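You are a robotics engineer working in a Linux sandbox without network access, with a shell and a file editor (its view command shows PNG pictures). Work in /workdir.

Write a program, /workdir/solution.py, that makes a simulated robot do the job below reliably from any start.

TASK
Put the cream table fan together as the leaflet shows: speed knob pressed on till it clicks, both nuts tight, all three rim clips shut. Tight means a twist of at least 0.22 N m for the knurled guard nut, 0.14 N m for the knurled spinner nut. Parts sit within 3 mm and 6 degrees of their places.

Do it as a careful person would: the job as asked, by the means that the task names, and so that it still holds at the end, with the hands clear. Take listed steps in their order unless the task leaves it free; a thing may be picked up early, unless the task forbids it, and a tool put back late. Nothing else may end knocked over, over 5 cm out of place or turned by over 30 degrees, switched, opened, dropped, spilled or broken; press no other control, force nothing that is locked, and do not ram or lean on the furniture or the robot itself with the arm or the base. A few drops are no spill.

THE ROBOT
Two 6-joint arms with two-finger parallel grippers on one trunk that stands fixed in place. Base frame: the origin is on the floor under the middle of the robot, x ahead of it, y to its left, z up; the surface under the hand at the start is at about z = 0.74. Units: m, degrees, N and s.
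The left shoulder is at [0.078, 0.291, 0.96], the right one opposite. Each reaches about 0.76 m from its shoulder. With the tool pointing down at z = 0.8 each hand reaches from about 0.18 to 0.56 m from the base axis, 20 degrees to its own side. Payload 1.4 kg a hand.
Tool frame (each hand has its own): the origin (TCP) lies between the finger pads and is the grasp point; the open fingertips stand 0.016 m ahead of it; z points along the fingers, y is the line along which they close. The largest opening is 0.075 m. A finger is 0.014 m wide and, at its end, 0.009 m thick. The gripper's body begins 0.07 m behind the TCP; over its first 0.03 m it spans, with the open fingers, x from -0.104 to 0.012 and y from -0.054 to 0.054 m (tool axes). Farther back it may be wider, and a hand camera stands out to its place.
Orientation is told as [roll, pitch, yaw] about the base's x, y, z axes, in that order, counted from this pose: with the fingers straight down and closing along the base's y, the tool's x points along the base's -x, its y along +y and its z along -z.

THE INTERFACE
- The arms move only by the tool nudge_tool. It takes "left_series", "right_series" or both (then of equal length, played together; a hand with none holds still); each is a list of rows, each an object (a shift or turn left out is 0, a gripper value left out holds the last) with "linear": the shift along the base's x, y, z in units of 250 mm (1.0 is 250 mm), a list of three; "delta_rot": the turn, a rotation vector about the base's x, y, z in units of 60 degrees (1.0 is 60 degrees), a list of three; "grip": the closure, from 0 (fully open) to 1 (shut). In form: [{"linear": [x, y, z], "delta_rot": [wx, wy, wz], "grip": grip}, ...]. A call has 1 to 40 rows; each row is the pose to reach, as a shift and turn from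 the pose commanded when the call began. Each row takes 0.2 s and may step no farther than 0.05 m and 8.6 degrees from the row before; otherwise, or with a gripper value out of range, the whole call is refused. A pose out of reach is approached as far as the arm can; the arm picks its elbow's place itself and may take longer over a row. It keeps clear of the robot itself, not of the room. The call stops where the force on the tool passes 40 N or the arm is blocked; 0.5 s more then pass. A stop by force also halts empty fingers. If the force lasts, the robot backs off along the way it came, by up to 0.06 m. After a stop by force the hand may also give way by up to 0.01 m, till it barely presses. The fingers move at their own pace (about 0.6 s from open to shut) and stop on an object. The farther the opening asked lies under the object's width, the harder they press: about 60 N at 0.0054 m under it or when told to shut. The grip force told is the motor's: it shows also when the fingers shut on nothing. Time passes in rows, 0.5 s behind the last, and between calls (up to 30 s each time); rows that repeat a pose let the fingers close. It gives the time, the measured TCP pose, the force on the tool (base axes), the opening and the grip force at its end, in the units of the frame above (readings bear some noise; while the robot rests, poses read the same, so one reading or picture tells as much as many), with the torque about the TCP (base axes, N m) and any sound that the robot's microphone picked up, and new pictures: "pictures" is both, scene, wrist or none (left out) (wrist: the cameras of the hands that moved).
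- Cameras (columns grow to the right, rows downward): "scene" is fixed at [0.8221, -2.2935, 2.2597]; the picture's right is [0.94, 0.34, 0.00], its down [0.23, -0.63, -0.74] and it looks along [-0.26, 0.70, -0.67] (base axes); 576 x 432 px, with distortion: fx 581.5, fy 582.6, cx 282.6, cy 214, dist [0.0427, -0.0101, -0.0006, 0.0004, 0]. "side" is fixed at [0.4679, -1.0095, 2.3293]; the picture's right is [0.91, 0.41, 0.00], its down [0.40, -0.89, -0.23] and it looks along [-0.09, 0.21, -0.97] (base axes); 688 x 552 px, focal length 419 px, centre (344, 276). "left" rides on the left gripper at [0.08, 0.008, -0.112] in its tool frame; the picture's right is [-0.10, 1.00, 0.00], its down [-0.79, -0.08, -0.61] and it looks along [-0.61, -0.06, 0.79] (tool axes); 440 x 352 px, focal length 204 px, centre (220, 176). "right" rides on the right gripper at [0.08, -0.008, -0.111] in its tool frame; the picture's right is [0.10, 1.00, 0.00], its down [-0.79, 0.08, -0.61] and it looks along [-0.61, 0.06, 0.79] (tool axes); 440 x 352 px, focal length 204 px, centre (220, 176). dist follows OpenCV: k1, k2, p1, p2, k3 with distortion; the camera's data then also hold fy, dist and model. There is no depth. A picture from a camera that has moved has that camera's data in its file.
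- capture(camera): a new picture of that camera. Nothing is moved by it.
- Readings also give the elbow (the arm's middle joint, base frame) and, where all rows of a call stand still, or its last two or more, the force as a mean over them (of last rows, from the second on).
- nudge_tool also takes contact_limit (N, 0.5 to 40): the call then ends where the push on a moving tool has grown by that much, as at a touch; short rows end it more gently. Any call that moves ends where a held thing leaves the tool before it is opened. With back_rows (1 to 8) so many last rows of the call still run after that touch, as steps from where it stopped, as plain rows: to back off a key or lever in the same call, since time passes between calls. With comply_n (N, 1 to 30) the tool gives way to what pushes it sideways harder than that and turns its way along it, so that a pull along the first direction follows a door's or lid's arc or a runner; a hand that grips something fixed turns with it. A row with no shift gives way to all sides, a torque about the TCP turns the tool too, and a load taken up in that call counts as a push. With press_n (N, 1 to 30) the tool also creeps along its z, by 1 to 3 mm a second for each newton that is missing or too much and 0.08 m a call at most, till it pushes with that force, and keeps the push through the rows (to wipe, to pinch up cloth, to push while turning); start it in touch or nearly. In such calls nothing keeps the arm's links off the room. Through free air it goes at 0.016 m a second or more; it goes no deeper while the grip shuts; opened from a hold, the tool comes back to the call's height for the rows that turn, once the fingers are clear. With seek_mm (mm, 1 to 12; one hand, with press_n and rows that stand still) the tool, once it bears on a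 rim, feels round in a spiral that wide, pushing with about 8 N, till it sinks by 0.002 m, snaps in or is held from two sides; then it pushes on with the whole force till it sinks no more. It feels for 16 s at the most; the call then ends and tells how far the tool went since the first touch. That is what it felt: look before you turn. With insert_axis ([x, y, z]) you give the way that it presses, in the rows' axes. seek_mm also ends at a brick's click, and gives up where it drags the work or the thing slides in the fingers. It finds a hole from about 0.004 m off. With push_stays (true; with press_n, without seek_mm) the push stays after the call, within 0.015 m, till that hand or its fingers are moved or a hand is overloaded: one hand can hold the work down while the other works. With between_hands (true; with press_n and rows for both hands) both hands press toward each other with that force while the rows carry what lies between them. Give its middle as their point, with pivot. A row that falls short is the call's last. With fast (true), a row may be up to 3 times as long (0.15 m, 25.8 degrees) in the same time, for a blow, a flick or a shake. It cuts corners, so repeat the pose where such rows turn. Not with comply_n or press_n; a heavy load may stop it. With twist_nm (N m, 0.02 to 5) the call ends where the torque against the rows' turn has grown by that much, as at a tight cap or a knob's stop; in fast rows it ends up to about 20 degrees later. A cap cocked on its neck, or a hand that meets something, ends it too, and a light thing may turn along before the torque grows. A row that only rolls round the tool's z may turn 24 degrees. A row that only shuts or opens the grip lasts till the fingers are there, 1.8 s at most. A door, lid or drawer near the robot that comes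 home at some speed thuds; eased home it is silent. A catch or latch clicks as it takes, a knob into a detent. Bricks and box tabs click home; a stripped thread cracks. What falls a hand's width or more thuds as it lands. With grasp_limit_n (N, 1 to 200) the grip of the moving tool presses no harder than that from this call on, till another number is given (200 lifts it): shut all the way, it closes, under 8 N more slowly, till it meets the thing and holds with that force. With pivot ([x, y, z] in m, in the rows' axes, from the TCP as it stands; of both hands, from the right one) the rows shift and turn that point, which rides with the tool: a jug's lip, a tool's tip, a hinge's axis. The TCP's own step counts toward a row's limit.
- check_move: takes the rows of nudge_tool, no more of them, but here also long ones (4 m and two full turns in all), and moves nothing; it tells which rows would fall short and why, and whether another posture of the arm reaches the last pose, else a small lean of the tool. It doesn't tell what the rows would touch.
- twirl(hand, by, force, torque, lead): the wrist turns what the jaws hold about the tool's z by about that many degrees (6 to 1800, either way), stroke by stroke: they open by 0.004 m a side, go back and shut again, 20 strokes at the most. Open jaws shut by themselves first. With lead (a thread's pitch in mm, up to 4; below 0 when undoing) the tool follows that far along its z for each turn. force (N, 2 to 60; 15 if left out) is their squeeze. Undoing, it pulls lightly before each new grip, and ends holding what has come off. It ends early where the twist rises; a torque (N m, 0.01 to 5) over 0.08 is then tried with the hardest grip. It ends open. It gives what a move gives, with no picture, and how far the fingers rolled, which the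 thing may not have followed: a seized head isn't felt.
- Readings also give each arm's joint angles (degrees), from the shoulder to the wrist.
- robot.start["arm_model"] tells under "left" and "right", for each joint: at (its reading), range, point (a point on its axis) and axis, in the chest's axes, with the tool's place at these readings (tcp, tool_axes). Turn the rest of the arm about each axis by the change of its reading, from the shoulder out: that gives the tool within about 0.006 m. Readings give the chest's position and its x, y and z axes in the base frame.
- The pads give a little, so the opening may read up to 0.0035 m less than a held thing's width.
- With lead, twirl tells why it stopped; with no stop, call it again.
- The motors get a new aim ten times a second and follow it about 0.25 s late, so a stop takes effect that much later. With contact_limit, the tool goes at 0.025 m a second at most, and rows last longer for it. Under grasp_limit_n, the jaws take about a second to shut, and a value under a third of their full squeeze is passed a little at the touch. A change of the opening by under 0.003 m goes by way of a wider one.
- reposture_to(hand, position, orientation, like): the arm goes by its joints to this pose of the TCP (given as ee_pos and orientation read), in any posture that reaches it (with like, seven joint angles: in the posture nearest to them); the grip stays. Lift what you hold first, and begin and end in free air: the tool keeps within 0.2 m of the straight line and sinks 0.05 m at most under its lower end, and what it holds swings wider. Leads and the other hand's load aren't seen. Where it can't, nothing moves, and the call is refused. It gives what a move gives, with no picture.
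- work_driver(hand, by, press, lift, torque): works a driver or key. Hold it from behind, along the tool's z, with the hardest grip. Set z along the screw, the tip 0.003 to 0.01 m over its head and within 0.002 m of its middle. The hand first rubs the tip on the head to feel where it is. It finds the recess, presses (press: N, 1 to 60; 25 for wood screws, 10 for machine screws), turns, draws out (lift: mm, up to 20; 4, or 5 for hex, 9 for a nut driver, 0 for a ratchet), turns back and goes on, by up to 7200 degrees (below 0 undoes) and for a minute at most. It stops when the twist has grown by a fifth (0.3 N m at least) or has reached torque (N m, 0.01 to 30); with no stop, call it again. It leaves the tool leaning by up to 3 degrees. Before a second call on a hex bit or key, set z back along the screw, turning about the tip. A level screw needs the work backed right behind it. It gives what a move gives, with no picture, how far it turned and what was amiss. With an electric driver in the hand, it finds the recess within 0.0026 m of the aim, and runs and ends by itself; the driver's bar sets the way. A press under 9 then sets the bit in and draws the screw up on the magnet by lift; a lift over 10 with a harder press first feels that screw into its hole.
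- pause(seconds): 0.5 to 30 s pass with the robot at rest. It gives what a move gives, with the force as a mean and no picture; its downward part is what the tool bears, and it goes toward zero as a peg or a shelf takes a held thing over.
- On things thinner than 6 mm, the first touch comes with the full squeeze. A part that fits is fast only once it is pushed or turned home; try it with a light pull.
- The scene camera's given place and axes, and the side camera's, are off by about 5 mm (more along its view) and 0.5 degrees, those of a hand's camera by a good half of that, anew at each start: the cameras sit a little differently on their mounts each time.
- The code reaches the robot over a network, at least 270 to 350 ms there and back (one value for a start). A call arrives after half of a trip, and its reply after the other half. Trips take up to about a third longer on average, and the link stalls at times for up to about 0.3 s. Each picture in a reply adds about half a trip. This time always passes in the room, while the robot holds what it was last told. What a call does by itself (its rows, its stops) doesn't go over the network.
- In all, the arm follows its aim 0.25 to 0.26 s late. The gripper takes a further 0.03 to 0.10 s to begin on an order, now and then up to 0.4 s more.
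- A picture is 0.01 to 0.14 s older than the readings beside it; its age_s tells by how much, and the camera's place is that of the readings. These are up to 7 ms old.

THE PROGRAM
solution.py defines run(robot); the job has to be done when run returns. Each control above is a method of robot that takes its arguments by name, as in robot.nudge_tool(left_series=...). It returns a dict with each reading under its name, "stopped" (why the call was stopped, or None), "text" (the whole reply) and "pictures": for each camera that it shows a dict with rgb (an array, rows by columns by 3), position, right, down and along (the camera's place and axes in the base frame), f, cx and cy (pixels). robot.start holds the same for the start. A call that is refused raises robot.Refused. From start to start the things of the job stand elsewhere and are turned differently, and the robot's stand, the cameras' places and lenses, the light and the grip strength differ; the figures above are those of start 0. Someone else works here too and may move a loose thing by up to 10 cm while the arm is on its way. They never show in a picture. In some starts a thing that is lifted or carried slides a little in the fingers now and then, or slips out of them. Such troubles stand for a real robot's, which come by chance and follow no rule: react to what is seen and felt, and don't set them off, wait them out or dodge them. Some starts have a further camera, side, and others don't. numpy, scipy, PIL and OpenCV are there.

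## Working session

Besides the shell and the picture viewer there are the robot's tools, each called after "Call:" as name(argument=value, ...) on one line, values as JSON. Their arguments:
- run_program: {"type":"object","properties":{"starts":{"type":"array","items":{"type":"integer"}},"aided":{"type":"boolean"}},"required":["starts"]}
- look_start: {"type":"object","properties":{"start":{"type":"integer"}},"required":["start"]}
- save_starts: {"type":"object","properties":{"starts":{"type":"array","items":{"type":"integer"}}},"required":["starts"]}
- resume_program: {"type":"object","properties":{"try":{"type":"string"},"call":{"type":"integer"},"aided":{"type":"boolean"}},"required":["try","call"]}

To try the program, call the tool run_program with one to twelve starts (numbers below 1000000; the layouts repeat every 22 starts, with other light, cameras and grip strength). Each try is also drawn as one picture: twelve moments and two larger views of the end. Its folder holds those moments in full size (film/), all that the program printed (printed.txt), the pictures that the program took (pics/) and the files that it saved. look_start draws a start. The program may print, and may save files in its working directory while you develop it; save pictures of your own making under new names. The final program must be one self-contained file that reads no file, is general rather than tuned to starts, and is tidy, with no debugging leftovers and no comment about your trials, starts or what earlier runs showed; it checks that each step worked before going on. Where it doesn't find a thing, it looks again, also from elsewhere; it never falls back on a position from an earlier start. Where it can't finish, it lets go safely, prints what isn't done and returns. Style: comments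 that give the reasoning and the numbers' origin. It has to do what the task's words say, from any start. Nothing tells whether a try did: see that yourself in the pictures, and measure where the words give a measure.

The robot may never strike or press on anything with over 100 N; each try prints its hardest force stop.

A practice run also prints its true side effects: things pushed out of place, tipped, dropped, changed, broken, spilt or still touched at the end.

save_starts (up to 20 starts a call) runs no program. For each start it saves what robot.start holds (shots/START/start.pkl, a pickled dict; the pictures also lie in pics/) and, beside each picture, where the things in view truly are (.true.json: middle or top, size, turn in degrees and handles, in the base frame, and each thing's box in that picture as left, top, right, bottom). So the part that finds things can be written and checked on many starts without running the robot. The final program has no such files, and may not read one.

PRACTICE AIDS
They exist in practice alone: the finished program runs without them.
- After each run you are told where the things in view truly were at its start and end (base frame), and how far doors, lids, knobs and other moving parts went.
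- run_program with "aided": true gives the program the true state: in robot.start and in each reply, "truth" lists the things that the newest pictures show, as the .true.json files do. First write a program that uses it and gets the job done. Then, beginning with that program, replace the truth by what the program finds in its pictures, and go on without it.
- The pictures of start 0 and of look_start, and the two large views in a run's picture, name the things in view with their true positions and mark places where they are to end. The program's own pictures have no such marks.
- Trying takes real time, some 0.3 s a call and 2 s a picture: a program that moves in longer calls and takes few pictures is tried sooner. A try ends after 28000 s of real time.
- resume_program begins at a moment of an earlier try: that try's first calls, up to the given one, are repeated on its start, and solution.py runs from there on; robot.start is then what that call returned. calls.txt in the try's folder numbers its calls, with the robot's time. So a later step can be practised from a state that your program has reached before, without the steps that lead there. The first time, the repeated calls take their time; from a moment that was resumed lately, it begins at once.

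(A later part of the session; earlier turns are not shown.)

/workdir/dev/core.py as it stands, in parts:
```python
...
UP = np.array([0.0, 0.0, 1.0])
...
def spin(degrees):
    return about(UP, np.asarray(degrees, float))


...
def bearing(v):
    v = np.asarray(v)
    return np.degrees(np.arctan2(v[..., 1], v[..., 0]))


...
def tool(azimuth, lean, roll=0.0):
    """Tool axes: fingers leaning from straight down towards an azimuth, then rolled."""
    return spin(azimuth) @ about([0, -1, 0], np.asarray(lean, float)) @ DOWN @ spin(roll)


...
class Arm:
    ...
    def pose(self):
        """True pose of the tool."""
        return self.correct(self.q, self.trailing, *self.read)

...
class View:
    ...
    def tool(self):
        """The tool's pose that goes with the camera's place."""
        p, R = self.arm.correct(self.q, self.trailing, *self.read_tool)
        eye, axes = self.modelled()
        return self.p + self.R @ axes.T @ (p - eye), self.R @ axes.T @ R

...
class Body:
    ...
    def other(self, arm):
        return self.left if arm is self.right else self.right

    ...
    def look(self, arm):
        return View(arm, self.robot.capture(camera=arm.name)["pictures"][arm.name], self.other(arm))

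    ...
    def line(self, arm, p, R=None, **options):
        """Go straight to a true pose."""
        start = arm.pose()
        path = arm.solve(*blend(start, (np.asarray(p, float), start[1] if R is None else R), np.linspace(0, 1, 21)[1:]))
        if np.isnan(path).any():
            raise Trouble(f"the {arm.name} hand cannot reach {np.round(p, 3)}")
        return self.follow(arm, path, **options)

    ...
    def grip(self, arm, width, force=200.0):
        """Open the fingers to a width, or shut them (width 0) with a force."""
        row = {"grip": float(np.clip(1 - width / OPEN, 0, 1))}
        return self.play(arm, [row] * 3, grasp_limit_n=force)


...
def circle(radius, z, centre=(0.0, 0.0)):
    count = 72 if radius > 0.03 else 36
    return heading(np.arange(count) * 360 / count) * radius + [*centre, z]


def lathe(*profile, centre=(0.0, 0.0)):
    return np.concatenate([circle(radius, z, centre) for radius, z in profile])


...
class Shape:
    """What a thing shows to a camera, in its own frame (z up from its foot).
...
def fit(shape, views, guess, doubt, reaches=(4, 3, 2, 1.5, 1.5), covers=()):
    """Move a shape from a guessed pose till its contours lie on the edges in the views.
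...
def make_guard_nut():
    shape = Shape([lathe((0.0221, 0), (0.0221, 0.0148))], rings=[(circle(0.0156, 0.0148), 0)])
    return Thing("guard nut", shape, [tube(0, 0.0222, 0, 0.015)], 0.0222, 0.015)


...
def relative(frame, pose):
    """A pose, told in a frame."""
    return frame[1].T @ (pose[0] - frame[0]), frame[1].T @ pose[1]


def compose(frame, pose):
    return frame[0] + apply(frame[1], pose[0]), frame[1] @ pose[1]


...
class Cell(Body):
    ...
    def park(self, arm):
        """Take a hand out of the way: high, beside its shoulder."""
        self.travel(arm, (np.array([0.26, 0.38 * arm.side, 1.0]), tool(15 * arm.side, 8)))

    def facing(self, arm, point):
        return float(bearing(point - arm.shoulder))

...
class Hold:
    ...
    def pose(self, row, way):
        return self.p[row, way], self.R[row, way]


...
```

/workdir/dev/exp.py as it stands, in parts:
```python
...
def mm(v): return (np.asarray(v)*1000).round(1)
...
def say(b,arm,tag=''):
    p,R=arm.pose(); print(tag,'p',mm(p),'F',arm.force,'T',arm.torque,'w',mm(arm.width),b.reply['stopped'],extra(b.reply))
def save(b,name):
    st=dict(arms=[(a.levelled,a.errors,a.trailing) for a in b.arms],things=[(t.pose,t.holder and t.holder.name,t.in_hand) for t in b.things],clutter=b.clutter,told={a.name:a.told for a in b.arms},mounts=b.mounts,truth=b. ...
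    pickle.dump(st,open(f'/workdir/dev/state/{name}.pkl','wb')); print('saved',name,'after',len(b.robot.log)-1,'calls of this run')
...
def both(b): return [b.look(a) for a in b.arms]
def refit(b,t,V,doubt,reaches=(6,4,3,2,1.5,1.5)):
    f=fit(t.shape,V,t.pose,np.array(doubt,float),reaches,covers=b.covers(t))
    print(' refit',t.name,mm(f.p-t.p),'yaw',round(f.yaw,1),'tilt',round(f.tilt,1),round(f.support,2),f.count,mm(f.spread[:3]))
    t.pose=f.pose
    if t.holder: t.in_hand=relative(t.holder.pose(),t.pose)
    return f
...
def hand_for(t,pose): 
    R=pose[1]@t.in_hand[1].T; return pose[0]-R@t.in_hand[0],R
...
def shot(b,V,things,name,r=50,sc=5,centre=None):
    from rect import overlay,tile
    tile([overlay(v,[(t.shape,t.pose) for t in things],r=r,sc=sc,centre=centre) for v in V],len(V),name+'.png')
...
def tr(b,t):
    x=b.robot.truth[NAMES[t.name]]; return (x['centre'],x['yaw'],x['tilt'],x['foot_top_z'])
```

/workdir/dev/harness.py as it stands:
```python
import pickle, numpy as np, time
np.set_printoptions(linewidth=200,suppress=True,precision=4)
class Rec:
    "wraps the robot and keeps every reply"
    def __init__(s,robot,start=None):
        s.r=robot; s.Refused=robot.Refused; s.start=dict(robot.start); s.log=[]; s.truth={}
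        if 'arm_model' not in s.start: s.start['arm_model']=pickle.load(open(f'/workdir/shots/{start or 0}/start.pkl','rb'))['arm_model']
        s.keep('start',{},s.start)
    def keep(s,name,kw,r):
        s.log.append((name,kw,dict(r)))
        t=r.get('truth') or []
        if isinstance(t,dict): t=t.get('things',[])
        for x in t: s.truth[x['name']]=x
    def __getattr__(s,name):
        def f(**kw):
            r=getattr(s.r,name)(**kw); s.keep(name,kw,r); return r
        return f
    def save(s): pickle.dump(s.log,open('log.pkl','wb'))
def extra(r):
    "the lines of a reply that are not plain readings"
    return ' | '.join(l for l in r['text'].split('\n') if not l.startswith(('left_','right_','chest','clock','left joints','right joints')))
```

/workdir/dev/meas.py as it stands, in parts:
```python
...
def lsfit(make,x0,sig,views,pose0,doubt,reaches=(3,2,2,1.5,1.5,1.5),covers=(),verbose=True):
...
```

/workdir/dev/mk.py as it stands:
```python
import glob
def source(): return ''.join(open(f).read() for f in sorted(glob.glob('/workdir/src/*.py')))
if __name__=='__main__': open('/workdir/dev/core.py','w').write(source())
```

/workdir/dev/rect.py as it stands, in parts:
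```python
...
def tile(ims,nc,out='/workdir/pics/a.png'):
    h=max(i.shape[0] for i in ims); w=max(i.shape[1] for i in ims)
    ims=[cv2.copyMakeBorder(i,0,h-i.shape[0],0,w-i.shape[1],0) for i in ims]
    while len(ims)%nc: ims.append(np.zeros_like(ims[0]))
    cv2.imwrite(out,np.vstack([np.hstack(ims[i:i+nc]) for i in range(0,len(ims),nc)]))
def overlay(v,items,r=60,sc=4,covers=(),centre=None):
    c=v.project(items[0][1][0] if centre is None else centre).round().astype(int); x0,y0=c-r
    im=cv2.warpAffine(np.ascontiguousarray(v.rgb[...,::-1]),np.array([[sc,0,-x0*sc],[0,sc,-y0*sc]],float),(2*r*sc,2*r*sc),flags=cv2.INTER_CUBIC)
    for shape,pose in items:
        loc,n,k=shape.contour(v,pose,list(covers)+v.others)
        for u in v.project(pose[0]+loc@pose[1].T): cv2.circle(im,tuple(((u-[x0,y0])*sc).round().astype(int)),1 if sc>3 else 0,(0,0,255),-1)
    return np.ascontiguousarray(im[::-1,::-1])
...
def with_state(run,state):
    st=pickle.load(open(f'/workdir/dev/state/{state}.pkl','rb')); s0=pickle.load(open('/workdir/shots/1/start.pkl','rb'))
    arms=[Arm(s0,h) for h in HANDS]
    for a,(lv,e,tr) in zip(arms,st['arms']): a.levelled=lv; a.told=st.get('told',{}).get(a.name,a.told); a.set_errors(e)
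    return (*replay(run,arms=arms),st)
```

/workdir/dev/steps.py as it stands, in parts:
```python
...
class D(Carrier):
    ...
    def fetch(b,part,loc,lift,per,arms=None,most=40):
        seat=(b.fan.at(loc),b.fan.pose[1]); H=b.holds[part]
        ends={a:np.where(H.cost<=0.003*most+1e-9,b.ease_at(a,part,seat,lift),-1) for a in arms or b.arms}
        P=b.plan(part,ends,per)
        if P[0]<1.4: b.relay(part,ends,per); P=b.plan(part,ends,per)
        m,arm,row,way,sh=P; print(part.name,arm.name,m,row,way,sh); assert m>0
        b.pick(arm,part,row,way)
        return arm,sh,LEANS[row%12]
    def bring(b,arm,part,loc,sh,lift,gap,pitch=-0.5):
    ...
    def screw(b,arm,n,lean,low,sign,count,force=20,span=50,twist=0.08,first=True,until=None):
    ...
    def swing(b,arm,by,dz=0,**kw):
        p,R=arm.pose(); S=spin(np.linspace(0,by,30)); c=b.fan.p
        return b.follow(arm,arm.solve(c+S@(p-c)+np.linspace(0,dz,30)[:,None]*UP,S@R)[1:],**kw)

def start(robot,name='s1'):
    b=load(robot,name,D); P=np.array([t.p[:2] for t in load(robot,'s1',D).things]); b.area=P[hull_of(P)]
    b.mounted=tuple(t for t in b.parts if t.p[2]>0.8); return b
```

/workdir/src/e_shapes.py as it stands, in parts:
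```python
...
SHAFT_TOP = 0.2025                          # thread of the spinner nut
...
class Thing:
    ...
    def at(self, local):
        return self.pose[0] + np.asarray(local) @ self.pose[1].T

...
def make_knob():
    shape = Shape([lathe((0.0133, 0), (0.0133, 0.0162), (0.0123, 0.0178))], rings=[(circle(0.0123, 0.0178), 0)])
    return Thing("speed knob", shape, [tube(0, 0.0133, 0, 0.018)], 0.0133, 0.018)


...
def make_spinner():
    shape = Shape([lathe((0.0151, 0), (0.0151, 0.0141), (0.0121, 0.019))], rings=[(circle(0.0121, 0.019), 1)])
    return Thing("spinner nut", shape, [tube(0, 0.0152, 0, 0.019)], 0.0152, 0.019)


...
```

View /workdir/pics/a.png

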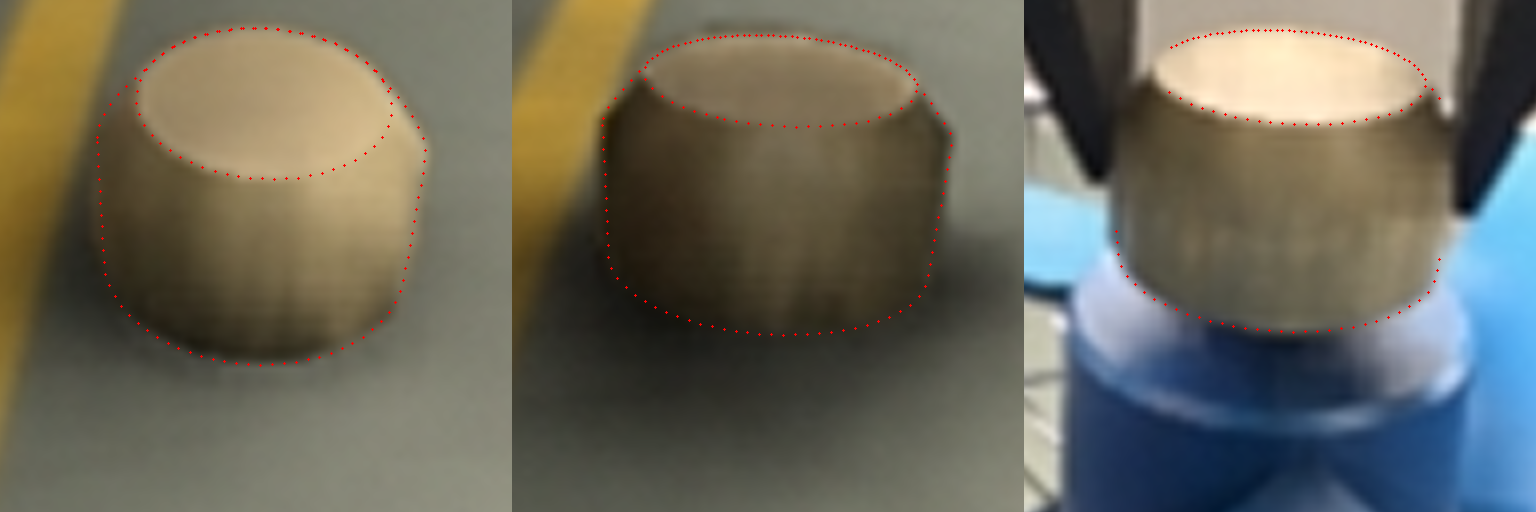

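```bash
cd /workdir && python3 - <<'E'
import sys; sys.path.insert(0,'dev')
from meas import *
from exp import *
L,arms,V,st=with_state('022_start1','p1')
P=(np.array([0.3549,0.25,0.74]),np.eye(3))
def make(x): return Shape([lathe((x[0],x[5]),(x[1],x[2]),(x[3],x[4]))],rings=[(circle(x[3],x[4]),0)])
x0=np.array([.0153,.0155,.014,.0121,.019,.001])
x,P=lsfit(make,x0,[.001,.001,.001,.001,.0001,.001],V[:2],P,np.array([.002,.002,.0003,0,0,0]))
for k in (3,4,6,8,10):
    v=V[k]; g=compose(v.tool(),relative(V[2].tool(),P)); g=fit(make(x),[v],g,np.array([.01,.01,.01,2,2,0]),(8,6,4,3,2,1.5)).pose
    xx,Q=lsfit(make,x,[.001,.001,.001,.00005,.00005,.001],[v],g,np.array([.01,.01,.01,2,2,0])); print(mm(relative(v.tool(),Q)[0]))
print('NUT')
L,arms,V,st=with_state('016_start1','s1'); print([(i,v.k,v.arm.name) for i,v in enumerate(V)])
ims=[]
for i,v in enumerate(V[9:24],9):
    T={x['name']:x for x in L[v.k][2]['truth']}; x=T.get('knurled guard nut')
    if x: print(i,x['centre'],x['foot_top_z'],x['tilt'],mm(v.tool()[0]))
E
```

```text
p [0.3547 0.2499 0.74  ] yaw 0.0 tilt 0.0 support 0.8 228
 x [15.2 15.8 13.9 12.1 19.   2. ]
 sd [0.3 0.2 0.5 0.1 0.1 0.4]
p [0.3506 0.2478 0.7754] yaw 0.1 tilt 1.88 support 0.9 95
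 x [14.8 15.8 13.9 12.1 19.   1.6]
 sd [0.6 1.  1.  0.  0.  0.5]
[ 8.5  1.2 21.2]
p [ 0.442  -0.0472  0.9789] yaw -55.0 tilt 2.89 support 0.98 105
 x [15.  15.8 14.  12.1 19.   1.6]
 sd [0.5 0.8 0.9 0.  0.  0.5]
[ 8.4  1.1 20.9]
p [ 0.4417 -0.053   0.9566] yaw -56.1 tilt 1.35 support 0.95 102
 x [14.9 15.8 13.9 12.1 19.   1.6]
 sd [0.6 1.  1.  0.  0.  0.5]
[ 8.5  1.  21.1]
p [ 0.4377 -0.0513  0.9511] yaw -55.7 tilt 1.23 support 0.92 96
 x [15.  15.8 13.9 12.1 19.   1.7]
 sd [0.6 0.8 0.9 0.  0.  0.5]
[ 9.5  1.6 20.7]
p [ 0.4386 -0.0533  0.9418] yaw -55.5 tilt 0.97 support 0.97 104
 x [14.8 15.8 13.9 12.1 19.   1.4]
 sd [0.5 1.  1.  0.  0.  0.5]
[ 9.   1.2 20.9]
NUT
[(0, 2, 'right'), (1, 5, 'right'), (2, 7, 'right'), (3, 9, 'right'), (4, 11, 'right'), (5, 15, 'left'), (6, 16, 'right'), (7, 21, 'left'), (8, 22, 'right'), (9, 34, 'left'), (10, 40, 'left'), (11, 42, 'left'), (12, 44, 'left'), (13, 52, 'right'), (14, 56, 'right'), (15, 58, 'right'), (16, 60, 'right'), (17, 62, 'right'), (18, 66, 'left'), (19, 67, 'right'), (20, 74, 'left'), (21, 75, 'right'), (22, 83, 'left'), (23, 84, 'right'), (24, 88, 'right'), (25, 94, 'right'), (26, 104, 'right'), (27, 114, 'right'), (28, 120, 'right'), (29, 126, 'right'), (30, 132, 'right'), (31, 138, 'right'), (32, 144, 'right'), (33, 155, 'right'), (34, 161, 'right'), (35, 171, 'right')]
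9 [0.514, 0.054, 0.747] [0.74, 0.755] 0 [512.6  60.3 801.1]
10 [0.514, 0.054, 0.747] [0.74, 0.755] 0 [511.1  54.1 756.1]
11 [0.513, 0.054, 0.747] [0.74, 0.755] 0 [512.   54.4 758.6]
12 [0.512, 0.055, 0.788] [0.78, 0.796] 0 [510.9  55.  799.2]
13 [0.407, 0.138, 0.747] [0.74, 0.755] 0 [410.  138.7 804. ]
14 [0.407, 0.138, 0.747] [0.74, 0.755] 0 [408.9 133.5 761.1]
15 [0.407, 0.14, 0.747] [0.74, 0.755] 0 [409.8 134.1 761.8]
16 [0.406, 0.139, 0.795] [0.787, 0.802] 0 [410.2 134.7 809.3]
17 [0.447, -0.049, 0.969] [0.961, 0.978] 2 [446.2 -57.2 983.7]
18 [0.447, -0.05, 0.918] [0.909, 0.927] 3 [ 430.6   73.  1052.2]
19 [0.447, -0.05, 0.918] [0.909, 0.927] 3 [446.4 -58.5 932.2]
20 [0.448, -0.048, 0.916] [0.907, 0.924] 2 [ 430.6   72.9 1052. ]
21 [0.448, -0.048, 0.916] [0.907, 0.924] 2 [447.  -56.1 929.9]
22 [0.449, -0.047, 0.907] [0.899, 0.914] 0 [ 430.5   72.8 1051.9]
23 [0.449, -0.047, 0.907] [0.899, 0.914] 0 [447.5 -54.8 920.9]
```

```bash
cd /workdir && python3 - <<'E'
import sys; sys.path.insert(0,'dev')
from meas import *
from exp import *
ims=[]
L,arms,V,st=with_state('016_start1','s1')
def make(x): return Shape([lathe((x[0],x[5]),(x[1],x[2]),(x[3],x[4]))],rings=[(circle(x[6],x[4]),0)])
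x0=np.array([.0221,.0221,.0138,.0215,.015,.0,.0156])
P=(np.array([0.410,0.137,0.74]),np.eye(3))
x,P=lsfit(make,x0,[.001,.001,.0001,.001,.0001,.001,.001],V[13:15],P,np.array([.003,.003,.0005,0,0,0]),(6,4,3,2,1.5,1.5))
ims+=[overlay(v,[(make(x),P)],r=45,sc=5,centre=P[0]+.007*UP) for v in V[13:15]]
P2=(st['things'][3][0][0],np.eye(3)); x2,P2=lsfit(make,x0,[.001,.001,.0001,.001,.0001,.001,.001],V[9:11],P2,np.array([.003,.003,.0005,0,0,0]),(6,4,3,2,1.5,1.5))
for k in (16,17,19,21,23):
    v=V[k]; g=compose(v.tool(),relative(V[15].tool(),P))
    for S in (make_guard_nut().shape,make(x)):
        f=fit(S,[v],g,np.array([.01,.01,.01,3,3,0]),(8,6,4,3,2,1.5)); print(k,mm(relative(v.tool(),f.pose)[0]),mm(relative(v.tool(),g)[0]),round(f.tilt,1),round(f.support,2),f.count)
ims.append(overlay(v,[(make(x),f.pose)],r=45,sc=5,centre=f.p+.007*UP))
print('KNOB')
L,arms,V,st=with_state('009_start1','s1')
for i,v in enumerate(V):
    T={x['name']:x for x in L[v.k][2]['truth']}; x=T.get('speed knob')
    if x: print(i,v.arm.name,x['centre'],x['foot_top_z'],x['tilt'],mm(v.tool()[0]),mm(v.width))
tile(ims,3)
E
```

```text
p [0.4103 0.134  0.7396] yaw 0.0 tilt 0.0 support 0.56 224
 x [22.6 21.  13.8 21.9 15.  -1.3 16. ]
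 sd [0.3 0.3 0.1 0.3 0.1 0.4 0.2]
p [0.5108 0.0461 0.7402] yaw 0.0 tilt 0.0 support 0.9 332
 x [22.8 22.7 13.8 22.5 15.   1.5 15. ]
 sd [0.2 0.2 0.1 0.3 0.1 0.2 0.2]
16 [ 8.9  1.8 21.3] [ 7.4 -0.4 21. ] 1.7 0.82 144
16 [ 5.4  2.1 26.2] [ 7.4 -0.4 21. ] 3.3 0.77 136
17 [ 9.1  1.8 20.6] [ 7.4 -0.4 21. ] 0.4 0.83 146
17 [ 5.5  1.7 25.7] [ 7.4 -0.4 21. ] 1.5 0.76 134
19 [ 9.7  1.4 19.9] [ 7.4 -0.4 21. ] 1.7 0.82 145
19 [ 8.1  1.4 21.9] [ 7.4 -0.4 21. ] 3.6 0.72 126
21 [ 9.7  1.4 20.5] [ 7.4 -0.4 21. ] 1.2 0.78 139
21 [ 8.6  1.6 21.5] [ 7.4 -0.4 21. ] 3.4 0.74 131
23 [10.1  1.3 20. ] [ 7.4 -0.4 21. ] 1.1 0.81 145
23 [ 7.1  1.4 24.1] [ 7.4 -0.4 21. ] 1.6 0.65 118
KNOB
0 right [0.462, 0.11, 0.749] [0.74, 0.758] 0 [457.4  99.1 801.8] 51.8
1 right [0.458, 0.108, 0.779] [0.77, 0.788] 1 [452.4  98.  790.5] 25.2
2 left [0.381, -0.12, 0.789] [0.78, 0.798] 0 [298.3 -55.8 864.7] 75.1
3 right [0.381, -0.12, 0.789] [0.78, 0.798] 0 [ 371.  -129.5  799.4] 25.2
4 left [0.383, -0.12, 0.786] [0.776, 0.795] 0 [298.1 -55.7 864.5] 75.1
5 right [0.383, -0.12, 0.786] [0.776, 0.795] 0 [ 372.  -128.5  796.5] 25.2
6 left [0.383, -0.12, 0.773] [0.764, 0.782] 1 [298.1 -55.5 864.3] 75.1
7 right [0.383, -0.12, 0.773] [0.764, 0.782] 1 [ 372.  -127.7  784. ] 25.2
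```

View /workdir/pics/a.png

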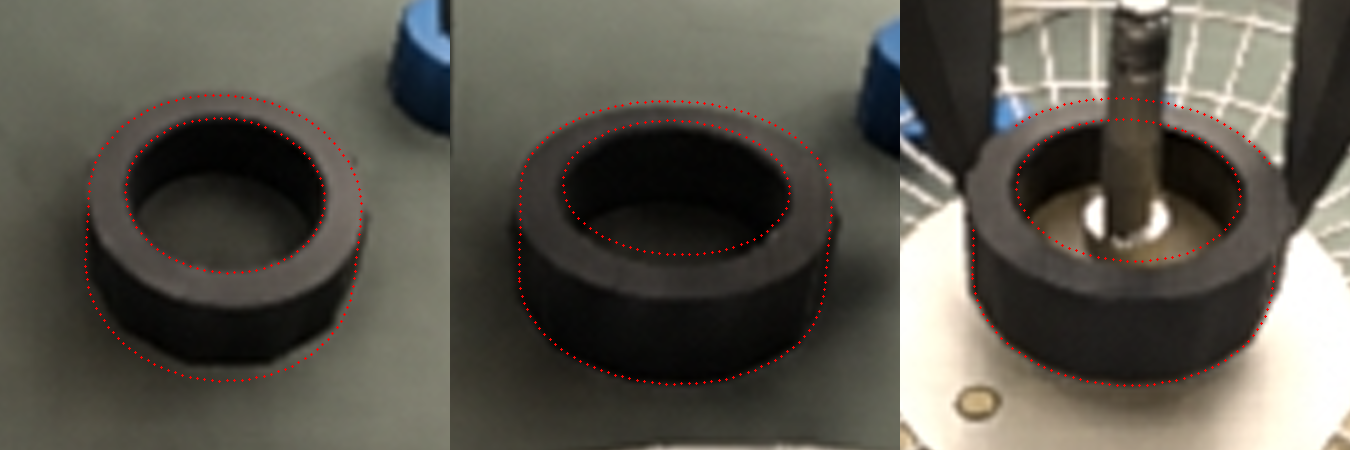

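```bash
cd /workdir && python3 - <<'E'
import sys; sys.path.insert(0,'dev')
from meas import *
from exp import *
ims=[]
L,arms,V,st=with_state('016_start1','s1')
def make(x): return Shape([lathe((x[0],x[3]),(x[1],x[2]))],rings=[(circle(x[4],x[2]),-1),(circle(x[1],x[2]),0)])
x0=np.array([.0225,.0225,.015,.001,.015])
X=[]
for k,p in ((9,(.5108,.0461,.74)),(10,(.5108,.0461,.74)),(12,(.5108,.0471,.781)),(13,(.4103,.134,.74)),(14,(.4103,.134,.74)),(16,(.411,.137,.787)),(17,(.4445,-.0555,.962)),(21,(.4445,-.054,.908))):
    g=fit(make(x0),[V[k]],(np.array(p),np.eye(3)),np.array([.01,.01,.01,2,2,0]),(8,6,4,3,2,1.5)).pose
    x,P=lsfit(make,x0,[.001,.00002,.00002,.001,.001],[V[k]],g,np.array([.01,.01,.01,2,2,0]),verbose=False); X.append(x); print(k,mm(x),mm(P[0]-p))
x=np.median(X,0); print(mm(x))
for k in (16,17,19,21,23):
    v=V[k]; g=compose(v.tool(),relative(V[15].tool(),(np.array([.4103,.134,.74]),np.eye(3))))
    f=fit(make(x),[v],g,np.array([.01,.01,.01,3,3,0]),(8,6,4,3,2,1.5)); print(k,mm(relative(v.tool(),f.pose)[0]),mm(relative(v.tool(),g)[0]),round(f.tilt,1),round(f.support,2),f.count)
ims.append(overlay(v,[(make(x),f.pose)],r=45,sc=5,centre=f.p+.007*UP))
print('KNOB')
L,arms,V,st=with_state('009_start1','s1')
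def make(x): return Shape([lathe((x[0],x[3]),(x[1],x[5]),(x[4],x[2]))],rings=[(circle(x[4],x[2]),0)])
x0=np.array([.0133,.0133,.018,.001,.0123,.0165]); X=[]
p=st['things'][1][0][0]
for k,p in ((0,p),(1,p+[-.004,-.002,.03]),(3,(.376,-.126,.78)),(5,(.378,-.126,.7765)),(7,(.378,-.126,.764))):
    g=fit(make(x0),[V[k]],(np.array(p),np.eye(3)),np.array([.01,.01,.003,2,2,0]),(8,6,4,3,2,1.5)).pose
    x,P=lsfit(make,x0,[.0005,.00002,.00002,.001,.001,.001],[V[k]],g,np.array([.01,.01,.01,2,2,0]),verbose=False); X.append(x); print(k,mm(x),mm(P[0]-p),mm(relative(V[k].tool(),P)[0]))
    if k in (0,3): ims.append(overlay(V[k],[(make(x),P)],r=28,sc=8,centre=P[0]+.009*UP))
print(mm(np.median(X,0)))
tile(ims,3)
E
```

```text
9 [23.  22.5 15.   0.8 15.4] [-0.5 -1.5 -0.1]
10 [22.6 22.5 15.   0.5 15.3] [0.7 1.6 0.7]
12 [22.4 22.5 15.   1.  15.6] [5.1 9.2 1.8]
13 [22.2 22.5 15.   1.6 15.8] [ 3.3  0.9 -8.4]
14 [22.9 22.5 15.   0.8 16.3] [-1.4 -0.2 -0.8]
16 [22.5 22.5 15.  -1.6 15.3] [-5.2 -1.8  2.5]
17 [22.5 22.5 15.   0.7 16.3] [-1.6 -0.1 -0.1]
21 [22.5 22.5 15.   0.3 16.4] [-0.4 -1.  -0.7]
[22.5 22.5 15.   0.8 15.7]
16 [10.9  1.5 18.3] [ 7.2 -0.3 20.6] 2.3 0.66 164
17 [14.7  2.2 14.5] [ 7.2 -0.3 20.6] 14.2 0.41 99
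19 [10.4  1.2 19.5] [ 7.2 -0.3 20.6] 3.6 0.79 202
21 [10.7  1.2 19.4] [ 7.2 -0.3 20.6] 2.7 0.76 197
23 [11.6  0.7 15.7] [ 7.2 -0.3 20.6] 1.5 0.62 162
KNOB
0 [13.5 13.3 18.   1.4 12.2 16.5] [-0.8 -0.2 -0.5] [30.9  1.  54.4]
1 [13.3 13.3 18.   0.8 12.1 16.5] [-1.3 -0.1  0.7] [ 6.7  0.4 19.4]
3 [13.2 13.3 18.   0.8 12.2 16.5] [-0.8  1.7  0.1] [ 5.9  1.4 19.5]
5 [13.2 13.3 18.   0.8 12.2 16.5] [-1.7  2.5  0.2] [ 6.3  1.2 19.8]
7 [13.3 13.3 18.   0.8 12.1 16.5] [-2.5  2.9  0.7] [ 6.8  1.6 19. ]
[13.3 13.3 18.   0.8 12.2 16.5]
```

View /workdir/pics/a.png

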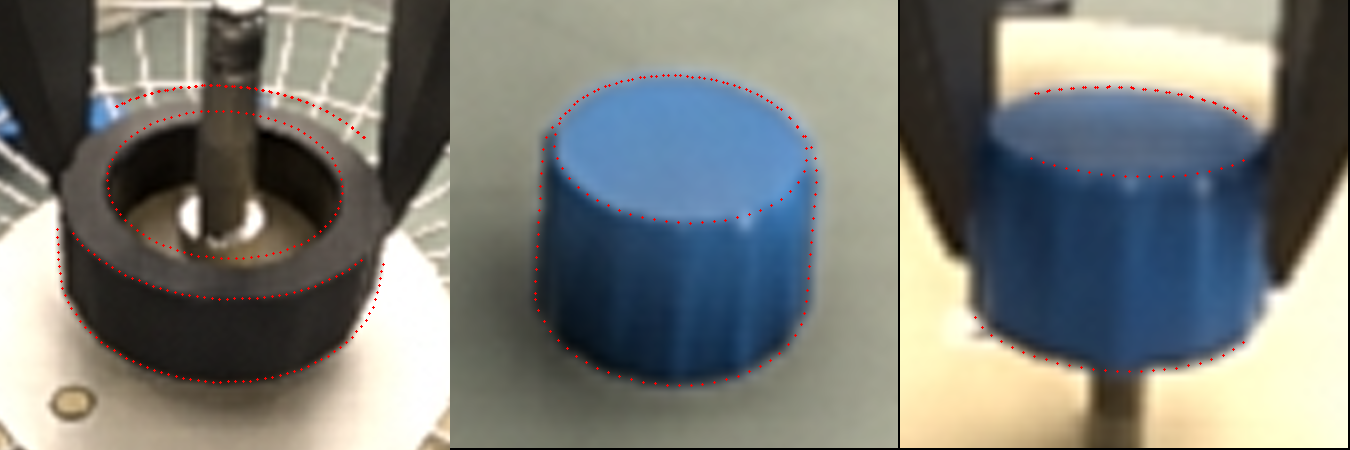

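```bash
cd /workdir && python3 - <<'E'
s=open('src/e_shapes.py').read()
s=s.replace("Shape([lathe((0.0133, 0), (0.0133, 0.0162), (0.0123, 0.0178))], rings=[(circle(0.0123, 0.0178), 0)])","Shape([lathe((0.0133, 0.0008), (0.0133, 0.0165), (0.0122, 0.018))], rings=[(circle(0.0122, 0.018), 0)])")
s=s.replace("Shape([lathe((0.0151, 0), (0.0151, 0.0141), (0.0121, 0.019))], rings=[(circle(0.0121, 0.019), 1)])","Shape([lathe((0.015, 0.0016), (0.0158, 0.0139), (0.0121, 0.019))], rings=[(circle(0.0121, 0.019), 0)])")
open('src/e_shapes.py','w').write(s)
E
python3 dev/mk.py
cat > solution.py <<'E'
import sys
sys.path.insert(0,'/workdir/dev')
from steps import *
def run(robot):
    b=start(robot,'p1')
    try: go(b)
    finally: b.robot.save()
def go(b):
    n=b.spinner; print(tr(b,b.propeller),tr(b,b.fan))
    b.propeller.pose=(b.fan.at([0,0,.168]),spin(44))
    arm,sh,lean=b.fetch(n,[0,0,.1945],0.04,None,[b.right]); az=b.facing(arm,b.fan.p)
    sh=az+45-(bearing(n.in_hand[1].T@[0,1,0])-90)-b.fan.yaw
    print(lean); seat=b.bring(arm,n,[0,0,SHAFT_TOP],sh,0.02,0.004,-0.5)
    for h in (0.001,-0.001,-0.003,-0.005,-0.007,-0.009):
        b.line(arm,*b.hand_for(n,seat(h)),step=0.002); say(b,arm,'down'); print(mm(n.p-b.fan.p))
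    V=both(b); refit(b,n,V,[.002,.002,.002,2,2,0],(4,3,2,1.5)); shot(b,V,[n,b.propeller],'n2',r=70,sc=4); print(mm(n.p-b.fan.p),tr(b,n),tr(b,b.fan))
    b.park(b.other(arm))
    for sign in (1,-1):
        b.swing(arm,-95*sign,0,swing=5,twist_nm=0.1); say(b,arm,'turned'); b.look(arm); print(tr(b,n)); z=arm.pose()[0][2]
        b.swing(arm,0,0.012,step=0.003); say(b,arm,'pulled');  b.look(arm); print(tr(b,n)); rise=arm.pose()[0][2]-z
        b.swing(arm,0,-0.012,step=0.003); say(b,arm,'back')
        if rise<0.002: break
    else: return
    print('SIGN',sign)
    n.holder=None; b.grip(arm,2*n.radius+0.012)
    if b.screw(arm,n,lean,0.004,sign,30,twist=0.07): save(b,'sp1')
E
```

```text
(no output)
```

Call:
resume_program(try="021_start1", call=421, aided=true)

```text
start 1: the program ran to its end; ended at 1264 s after 183 calls; force stops 0; side effects: none; picture: runs/023_start1/film.png
truly, at the start (base frame, m): cream table fan middle [0.429, -0.07, 0.841], turned -42.0 degrees; rear guard middle [0.563, -0.206, 0.757], turned -38.0 degrees; blue propeller middle [0.67, -0.009, 0.753], turned 39.0 degrees; front guard middle [0.289, 0.08, 0.768], turned -35.0 degrees; speed knob middle [0.462, 0.11, 0.749], turned 54.0 degrees; knurled guard nut middle [0.514, 0.054, 0.747], turned 136.0 degrees; knurled spinner nut middle [0.354, 0.254, 0.749], turned -148.0 degrees; back rim clip middle [0.349, 0.164, 0.748], turned to 110.0 degrees (shut 0.0, open 110.0); right rim clip middle [0.332, -0.014, 0.748], turned to 110.0 degrees (shut 0.0, open 110.0); left rim clip middle [0.186, 0.09, 0.748], turned to 110.0 degrees (shut 0.0, open 110.0); red plug middle [0.288, 0.285, 0.746], turned -45.0 degrees; red test lead middle [0.181, 0.207, 0.742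]; red plug middle [0.26, 0.314, 0.746], turned -45.0 degrees; yellow plug middle [0.232, 0.342, 0.746], turned -45.0 degrees; yellow test lead middle [0.124, 0.263, 0.742]; red plug middle [0.175, 0.398, 0.746], turned -45.0 degrees
truly, at the end (base frame, m): cream table fan middle [0.429, -0.069, 0.841], turned -43.0 degrees; rear guard middle [0.449, -0.047, 0.907], turned -41.0 degrees; blue propeller middle [0.453, -0.043, 0.922], turned 84.0 degrees; front guard middle [0.289, 0.08, 0.768], turned -35.0 degrees; speed knob middle [0.462, 0.11, 0.749], turned 54.0 degrees; knurled guard nut middle [0.449, -0.047, 0.899], turned 112.0 degrees; knurled spinner nut middle [0.449, -0.047, 0.945], turned -60.0 degrees; yellow plug middle [0.232, 0.342, 0.746], turned -45.0 degrees; yellow plug middle [0.203, 0.37, 0.746], turned -45.0 degrees; red plug middle [0.26, 0.314, 0.746], turned -45.0 degrees; red plug middle [0.175, 0.398, 0.746], turned -45.0 degrees; red plug middle [0.147, 0.427, 0.746], turned -45.0 degrees; black plug middle [0.118, 0.455, 0.746], turned -45.0 degrees; yellow test lead middle [0.124, 0.263, 0.742]; red test lead middle [0.181, 0.207, 0.742]; red test lead middle [0.068, 0.32, 0.742]
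truly, parts that move: back rim clip turns from 0 (shut) to 110 (open) degrees: 110 at the start, 110 to 110 on the way, 110 at the end; right rim clip turns from 0 (shut) to 110 (open) degrees: 110 at the start, 110 to 110 on the way, 110 at the end; left rim clip turns from 0 (shut) to 110 (open) degrees: 110 at the start, 110 to 110 on the way, 110 at the end
 84.0
turned -50.0 p [439.5 -53.8 956.8] F [-0.3 -0.4 -0.1] T [-0.1   0.01  0.04] w 30.0 None 
 head [ 0.1 -0.4 -0. ] -44.0 0.69 274
 refit spinner nut [-0.1 -0.2 -0.4] yaw -0.0 tilt 0.4 0.97 126 [0.5 0.2 0.2]
nut 14 [ -0.1  -0.2 194.3] ([0.449, -0.047, 0.946], 98.0, 0, [0.937, 0.956]) ([0.429, -0.069, 0.841], -43.0, 0) 84.0
turned -50.2 p [439.5 -53.7 955.6] F [-1.3 -1.1  0.3] T [0.05 0.09 0.04] w 30.2 None 
 head [-0.1  0.1  0. ] -44.0 0.72 293
 refit spinner nut [-0.  -0.2 -0.4] yaw -0.0 tilt 0.4 0.97 127 [0.5 0.2 0.2]
nut 15 [ -0.   -0.2 193.9] ([0.449, -0.047, 0.946], -4.0, 0, [0.937, 0.956]) ([0.429, -0.069, 0.841], -43.0, 0) 84.0
turned -50.1 p [439.4 -53.4 955.8] F [ 0.5 -1.3 -1.9] T [ 0.02 -0.02  0.05] w 30.5 None 
 head [-0.2  0.1  0.3] -44.0 0.68 279
 refit spinner nut [ 0.  -0.2 -0.1] yaw 0.0 tilt 0.8 1.0 130 [0.5 0.2 0.2]
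nut 16 [  0.   -0.2 193.5] ([0.449, -0.047, 0.946], -102.0, 0, [0.936, 0.955]) ([0.429, -0.069, 0.841], -43.0, 0) 84.0
turned -50.0 p [438.7 -53.3 955.7] F [-0.9 -1.3 -0.3] T [ 0.13 -0.02  0.01] w 30.1 None 
 head [ 0.2  0.1 -0.3] -44.1 0.7 289
 refit spinner nut [-0.  -0.2 -0.6] yaw -0.0 tilt 0.2 0.97 124 [0.5 0.2 0.2]
nut 17 [ -0.   -0.2 193.2] ([0.449, -0.047, 0.945], 158.0, 0, [0.936, 0.955]) ([0.429, -0.069, 0.841], -43.0, 0) 84.0
turned -49.9 p [439.4 -53.5 955. ] F [ 0.4 -0.8 -0.3] T [0.08 0.05 0.01] w 29.7 None 
 head [ 0.1 -0.  -0.1] -44.2 0.7 283
 refit spinner nut [ 0.  -0.1 -0.3] yaw -0.0 tilt 0.8 0.94 119 [0.5 0.2 0.2]
nut 18 [  0.   -0.1 193. ] ([0.449, -0.047, 0.945], 59.0, 0, [0.936, 0.955]) ([0.429, -0.069, 0.841], -43.0, 0) 84.0
turned -49.8 p [439.  -53.5 954.8] F [-0.2 -0.5  0.1] T [-0.04  0.04  0.04] w 30.3 None 
 head [ 0.  -0.1  0.3] -44.1 0.7 290
 refit spinner nut [-0.  -0.3 -0.1] yaw -0.0 tilt 0.7 0.95 121 [0.5 0.2 0.2]
nut 19 [ -0.   -0.3 192.6] ([0.449, -0.047, 0.945], -42.0, 0, [0.935, 0.954]) ([0.429, -0.069, 0.841], -43.0, 0) 84.0
turned 31.7 p [442.4 -59.7 955.8] F [-0.1 -0.1 -0.7] T [ 0.02  0.11 -0.02] w 30.6 stopped in row 5 (right hand): the torque grew by the amount asked; the commanded pose is now the measured one stopped in row 5 (right hand): the torque grew by the amount asked; the commanded pose is now the measured one
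 head [-0.3 -1.2 -0.1] -44.1 0.69 281
 refit spinner nut [ 0.2 -0.1 -0. ] yaw -0.0 tilt 1.0 0.96 128 [0.3 0.4 0.2]
nut 20 [  0.2  -0.1 192.6] ([0.449, -0.047, 0.945], -60.0, 0, [0.935, 0.954]) ([0.429, -0.069, 0.841], -43.0, 0) 84.0
saved sp1 after 183 calls of this run
```

```bash
cd /workdir && awk '/SIGN/{s=1} !(s&&(/^ head/||/^ refit/))' runs/023_start1/printed.txt | cut -c1-190
```

```text
([0.454, -0.048, 0.922], 38.0, 0, [0.909, 0.935]) ([0.429, -0.069, 0.841], -42.0, 0, [0.74, 0.943])
spinner nut right 2.0627425512203246 7 19 200.0
 refit spinner nut [-0.5 -0.2 -0.5] yaw -148.0 tilt 0.0 0.79 113 [0.9 0.9 0.9]
gripped p [349.5 248.  761.7] F [1.2 1.2 0.1] T [0.03 0.06 0.02] w 30.0 None 
moved by grip [-1.  2.  1.]
 refit spinner nut [-0.   1.3  1.3] yaw -148.1 tilt 1.5 0.93 95 [0.9 0.9 0.5]
35.0
 refit spinner nut [ 0.2 -0.3  1. ] yaw -112.4 tilt 1.8 1.0 102 [0.3 1.1 0.4]
watch True
 head [-0.2  0.2 -1.6] -43.8 0.7 556
 refit spinner nut [ 0.1  1.1 -0.6] yaw -112.3 tilt 0.5 0.86 111 [0.3 0.6 0.2]
0.0004326166198546319 [0.1 0.  4.4]
 head [ 0.3 -0.3 -0.3] -43.8 0.71 562
 refit spinner nut [-0.3  0.5  0.3] yaw -112.2 tilt 0.2 0.89 110 [0.3 0.5 0.2]
0.0005828239533952768 [ 0.1 -0.2  4.5]
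down p [442.6 -61.1 964.5] F [-0.8  1.2  0.3] T [-0.03  0.    0.06] w 30.0 None 
[ -0.5  -0.2 203.8]
down p [442.9 -61.2 962.8] F [ 0.  -0.4  0.5] T [ 0.   -0.02  0.01] w 30.0 None 
[ -0.2  -0.3 202.1]
down p [442.7 -61.2 961.6] F [ 0.5 -0.4  2.1] T [-0.01  0.07 -0.01] w 30.0 None 
[ -0.4  -0.3 200.9]
down p [442.6 -61.1 961.6] F [0.5 0.1 3. ] T [-0.04  0.19  0.06] w 30.0 None 
[ -0.5  -0.2 200.9]
down p [442.5 -61.1 961.2] F [ 0.  -0.3  4.5] T [-0.02  0.17  0.03] w 30.0 None 
[ -0.5  -0.1 200.5]
down p [442.8 -60.9 960.5] F [-1.1 -1.8  6.6] T [-0.07  0.13 -0.05] w 30.0 None 
[ -0.2   0.1 199.8]
 refit spinner nut [ 0.2 -0.3 -0.5] yaw -112.6 tilt 0.9 0.97 124 [0.3 0.5 0.2]
[  0.1  -0.2 199.3] ([0.449, -0.047, 0.952], -111.0, 0, [0.942, 0.961]) ([0.429, -0.069, 0.841], -42.0, 0, [0.74, 0.943])
turned p [438.8 -54.1 960. ] F [-3.3 -2.   4.7] T [ 0.09 -0.1  -0.01] w 29.9 None 
([0.449, -0.047, 0.952], 156.0, 0, [0.942, 0.961])
pulled p [439.  -53.8 960.8] F [-1.2 -1.8  0.7] T [ 0.13 -0.03 -0.05] w 30.0 None 
([0.449, -0.047, 0.952], 155.0, 0, [0.942, 0.961])
back p [439.3 -54.2 959.7] F [-3.2 -1.7  6.5] T [-0.03  0.09 -0.02] w 30.0 None 
SIGN 1
turned -50.0 p [439.6 -53.6 958.1] F [-0.5 -1.4 -1.4] T [ 0.02 -0.04  0.06] w 30.1 None 
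nut 0 [  0.   -0.2 199.1] ([0.449, -0.047, 0.951], 56.0, 0, [0.942, 0.961]) ([0.429, -0.069, 0.841], -42.0, 0) 84.0
turned -49.9 p [439.7 -53.4 961.3] F [-0.1 -0.9 -0.6] T [-0.13  0.03  0.  ] w 30.3 None 
nut 1 [ -0.1  -0.3 198.7] ([0.449, -0.047, 0.951], -46.0, 0, [0.941, 0.96]) ([0.429, -0.069, 0.841], -42.0, 0) 84.0
turned -50.1 p [439.8 -53.9 960.8] F [-0.5 -1.4  0.2] T [ 0.02 -0.05  0.03] w 30.3 None 
nut 2 [ -0.1  -0.3 198.4] ([0.449, -0.047, 0.951], -145.0, 0, [0.941, 0.96]) ([0.429, -0.069, 0.841], -42.0, 0) 84.0
turned -49.9 p [440.7 -54.8 961.6] F [2.1 1.5 1.4] T [-0.05 -0.04  0.01] w 30.5 None 
nut 3 [ -0.1  -0.2 198. ] ([0.449, -0.047, 0.95], 115.0, 0, [0.941, 0.96]) ([0.429, -0.069, 0.841], -42.0, 0) 84.0
turned -50.1 p [440.4 -54.3 960.8] F [2.8 0.4 0.7] T [ 0.   -0.02 -0.01] w 30.1 None 
nut 4 [ -0.   -0.1 197.7] ([0.449, -0.047, 0.95], 17.0, 0, [0.94, 0.959]) ([0.429, -0.069, 0.841], -42.0, 0) 84.0
turned -50.0 p [439.3 -53.7 959. ] F [-2.6 -3.6 -1.5] T [ 0.05 -0.04  0.05] w 30.4 None 
nut 5 [ -0.   -0.2 197.4] ([0.449, -0.047, 0.95], -84.0, 0, [0.94, 0.959]) ([0.429, -0.069, 0.841], -42.0, 0) 84.0
turned -50.3 p [439.5 -53.8 959.4] F [-0.2  0.6  0.1] T [ 0.11 -0.08  0.01] w 30.2 None 
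nut 6 [ -0.   -0.3 197. ] ([0.449, -0.047, 0.949], 175.0, 0, [0.94, 0.959]) ([0.429, -0.069, 0.841], -42.0, 0) 84.0
turned -50.0 p [439.  -53.1 960.8] F [-0.5 -1.  -0.1] T [-0.04 -0.02  0.  ] w 30.3 None 
nut 7 [ -0.   -0.2 196.7] ([0.449, -0.047, 0.949], 76.0, 0, [0.939, 0.958]) ([0.429, -0.069, 0.841], -42.0, 0) 84.0
turned -49.9 p [439.  -53.5 958.7] F [1.1 0.1 0. ] T [-0.04  0.02  0.02] w 30.3 None 
nut 8 [ -0.   -0.1 196.4] ([0.449, -0.047, 0.949], -23.0, 0, [0.939, 0.958]) ([0.429, -0.069, 0.841], -42.0, 0) 84.0
turned -50.0 p [439.7 -53.7 958.1] F [ 0.   0.6 -0.6] T [-0.13  0.03  0.  ] w 29.7 None 
nut 9 [ -0.   -0.2 196. ] ([0.449, -0.047, 0.948], -123.0, 0, [0.939, 0.958]) ([0.429, -0.069, 0.841], -42.0, 0) 84.0
turned -50.0 p [439.3 -53.7 958.3] F [-0.3 -1.7 -0.4] T [-0.05  0.02  0.04] w 29.8 None 
nut 10 [ -0.   -0.3 195.7] ([0.449, -0.047, 0.948], 136.0, 0, [0.938, 0.957]) ([0.429, -0.069, 0.841], -42.0, 0) 84.0
turned -49.9 p [439.2 -53.9 956.9] F [ 0.  -2.1  1. ] T [ 0.02 -0.07  0.03] w 30.4 None 
nut 11 [  0.   -0.2 195.3] ([0.449, -0.047, 0.948], 36.0, 0, [0.938, 0.957]) ([0.429, -0.069, 0.841], -43.0, 0) 84.0
turned -50.2 p [439.2 -53.6 957. ] F [-0.1 -0.8 -1.4] T [0.08 0.02 0.06] w 30.1 None 
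nut 12 [ -0.   -0.2 195. ] ([0.449, -0.047, 0.947], -62.0, 0, [0.938, 0.957]) ([0.429, -0.069, 0.841], -43.0, 0) 84.0
turned -49.9 p [439.3 -53.7 957. ] F [-1.  -0.8 -1.3] T [0.01 0.   0.05] w 29.8 None 
nut 13 [  0.   -0.1 194.7] ([0.449, -0.047, 0.947], -162.0, 0, [0.937, 0.956]) ([0.429, -0.069, 0.841], -43.0, 0) 84.0
turned -50.0 p [439.5 -53.8 956.8] F [-0.3 -0.4 -0.1] T [-0.1   0.01  0.04] w 30.0 None 
nut 14 [ -0.1  -0.2 194.3] ([0.449, -0.047, 0.946], 98.0, 0, [0.937, 0.956]) ([0.429, -0.069, 0.841], -43.0, 0) 84.0
turned -50.2 p [439.5 -53.7 955.6] F [-1.3 -1.1  0.3] T [0.05 0.09 0.04] w 30.2 None 
nut 15 [ -0.   -0.2 193.9] ([0.449, -0.047, 0.946], -4.0, 0, [0.937, 0.956]) ([0.429, -0.069, 0.841], -43.0, 0) 84.0
turned -50.1 p [439.4 -53.4 955.8] F [ 0.5 -1.3 -1.9] T [ 0.02 -0.02  0.05] w 30.5 None 
nut 16 [  0.   -0.2 193.5] ([0.449, -0.047, 0.946], -102.0, 0, [0.936, 0.955]) ([0.429, -0.069, 0.841], -43.0, 0) 84.0
turned -50.0 p [438.7 -53.3 955.7] F [-0.9 -1.3 -0.3] T [ 0.13 -0.02  0.01] w 30.1 None 
nut 17 [ -0.   -0.2 193.2] ([0.449, -0.047, 0.945], 158.0, 0, [0.936, 0.955]) ([0.429, -0.069, 0.841], -43.0, 0) 84.0
turned -49.9 p [439.4 -53.5 955. ] F [ 0.4 -0.8 -0.3] T [0.08 0.05 0.01] w 29.7 None 
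nut 18 [  0.   -0.1 193. ] ([0.449, -0.047, 0.945], 59.0, 0, [0.936, 0.955]) ([0.429, -0.069, 0.841], -43.0, 0) 84.0
turned -49.8 p [439.  -53.5 954.8] F [-0.2 -0.5  0.1] T [-0.04  0.04  0.04] w 30.3 None 
nut 19 [ -0.   -0.3 192.6] ([0.449, -0.047, 0.945], -42.0, 0, [0.935, 0.954]) ([0.429, -0.069, 0.841], -43.0, 0) 84.0
turned 31.7 p [442.4 -59.7 955.8] F [-0.1 -0.1 -0.7] T [ 0.02  0.11 -0.02] w 30.6 stopped in row 5 (right hand): the torque grew by the amount asked; the commanded pose is now the measured o
nut 20 [  0.2  -0.1 192.6] ([0.449, -0.047, 0.945], -60.0, 0, [0.935, 0.954]) ([0.429, -0.069, 0.841], -43.0, 0) 84.0
saved sp1 after 183 calls of this run
```

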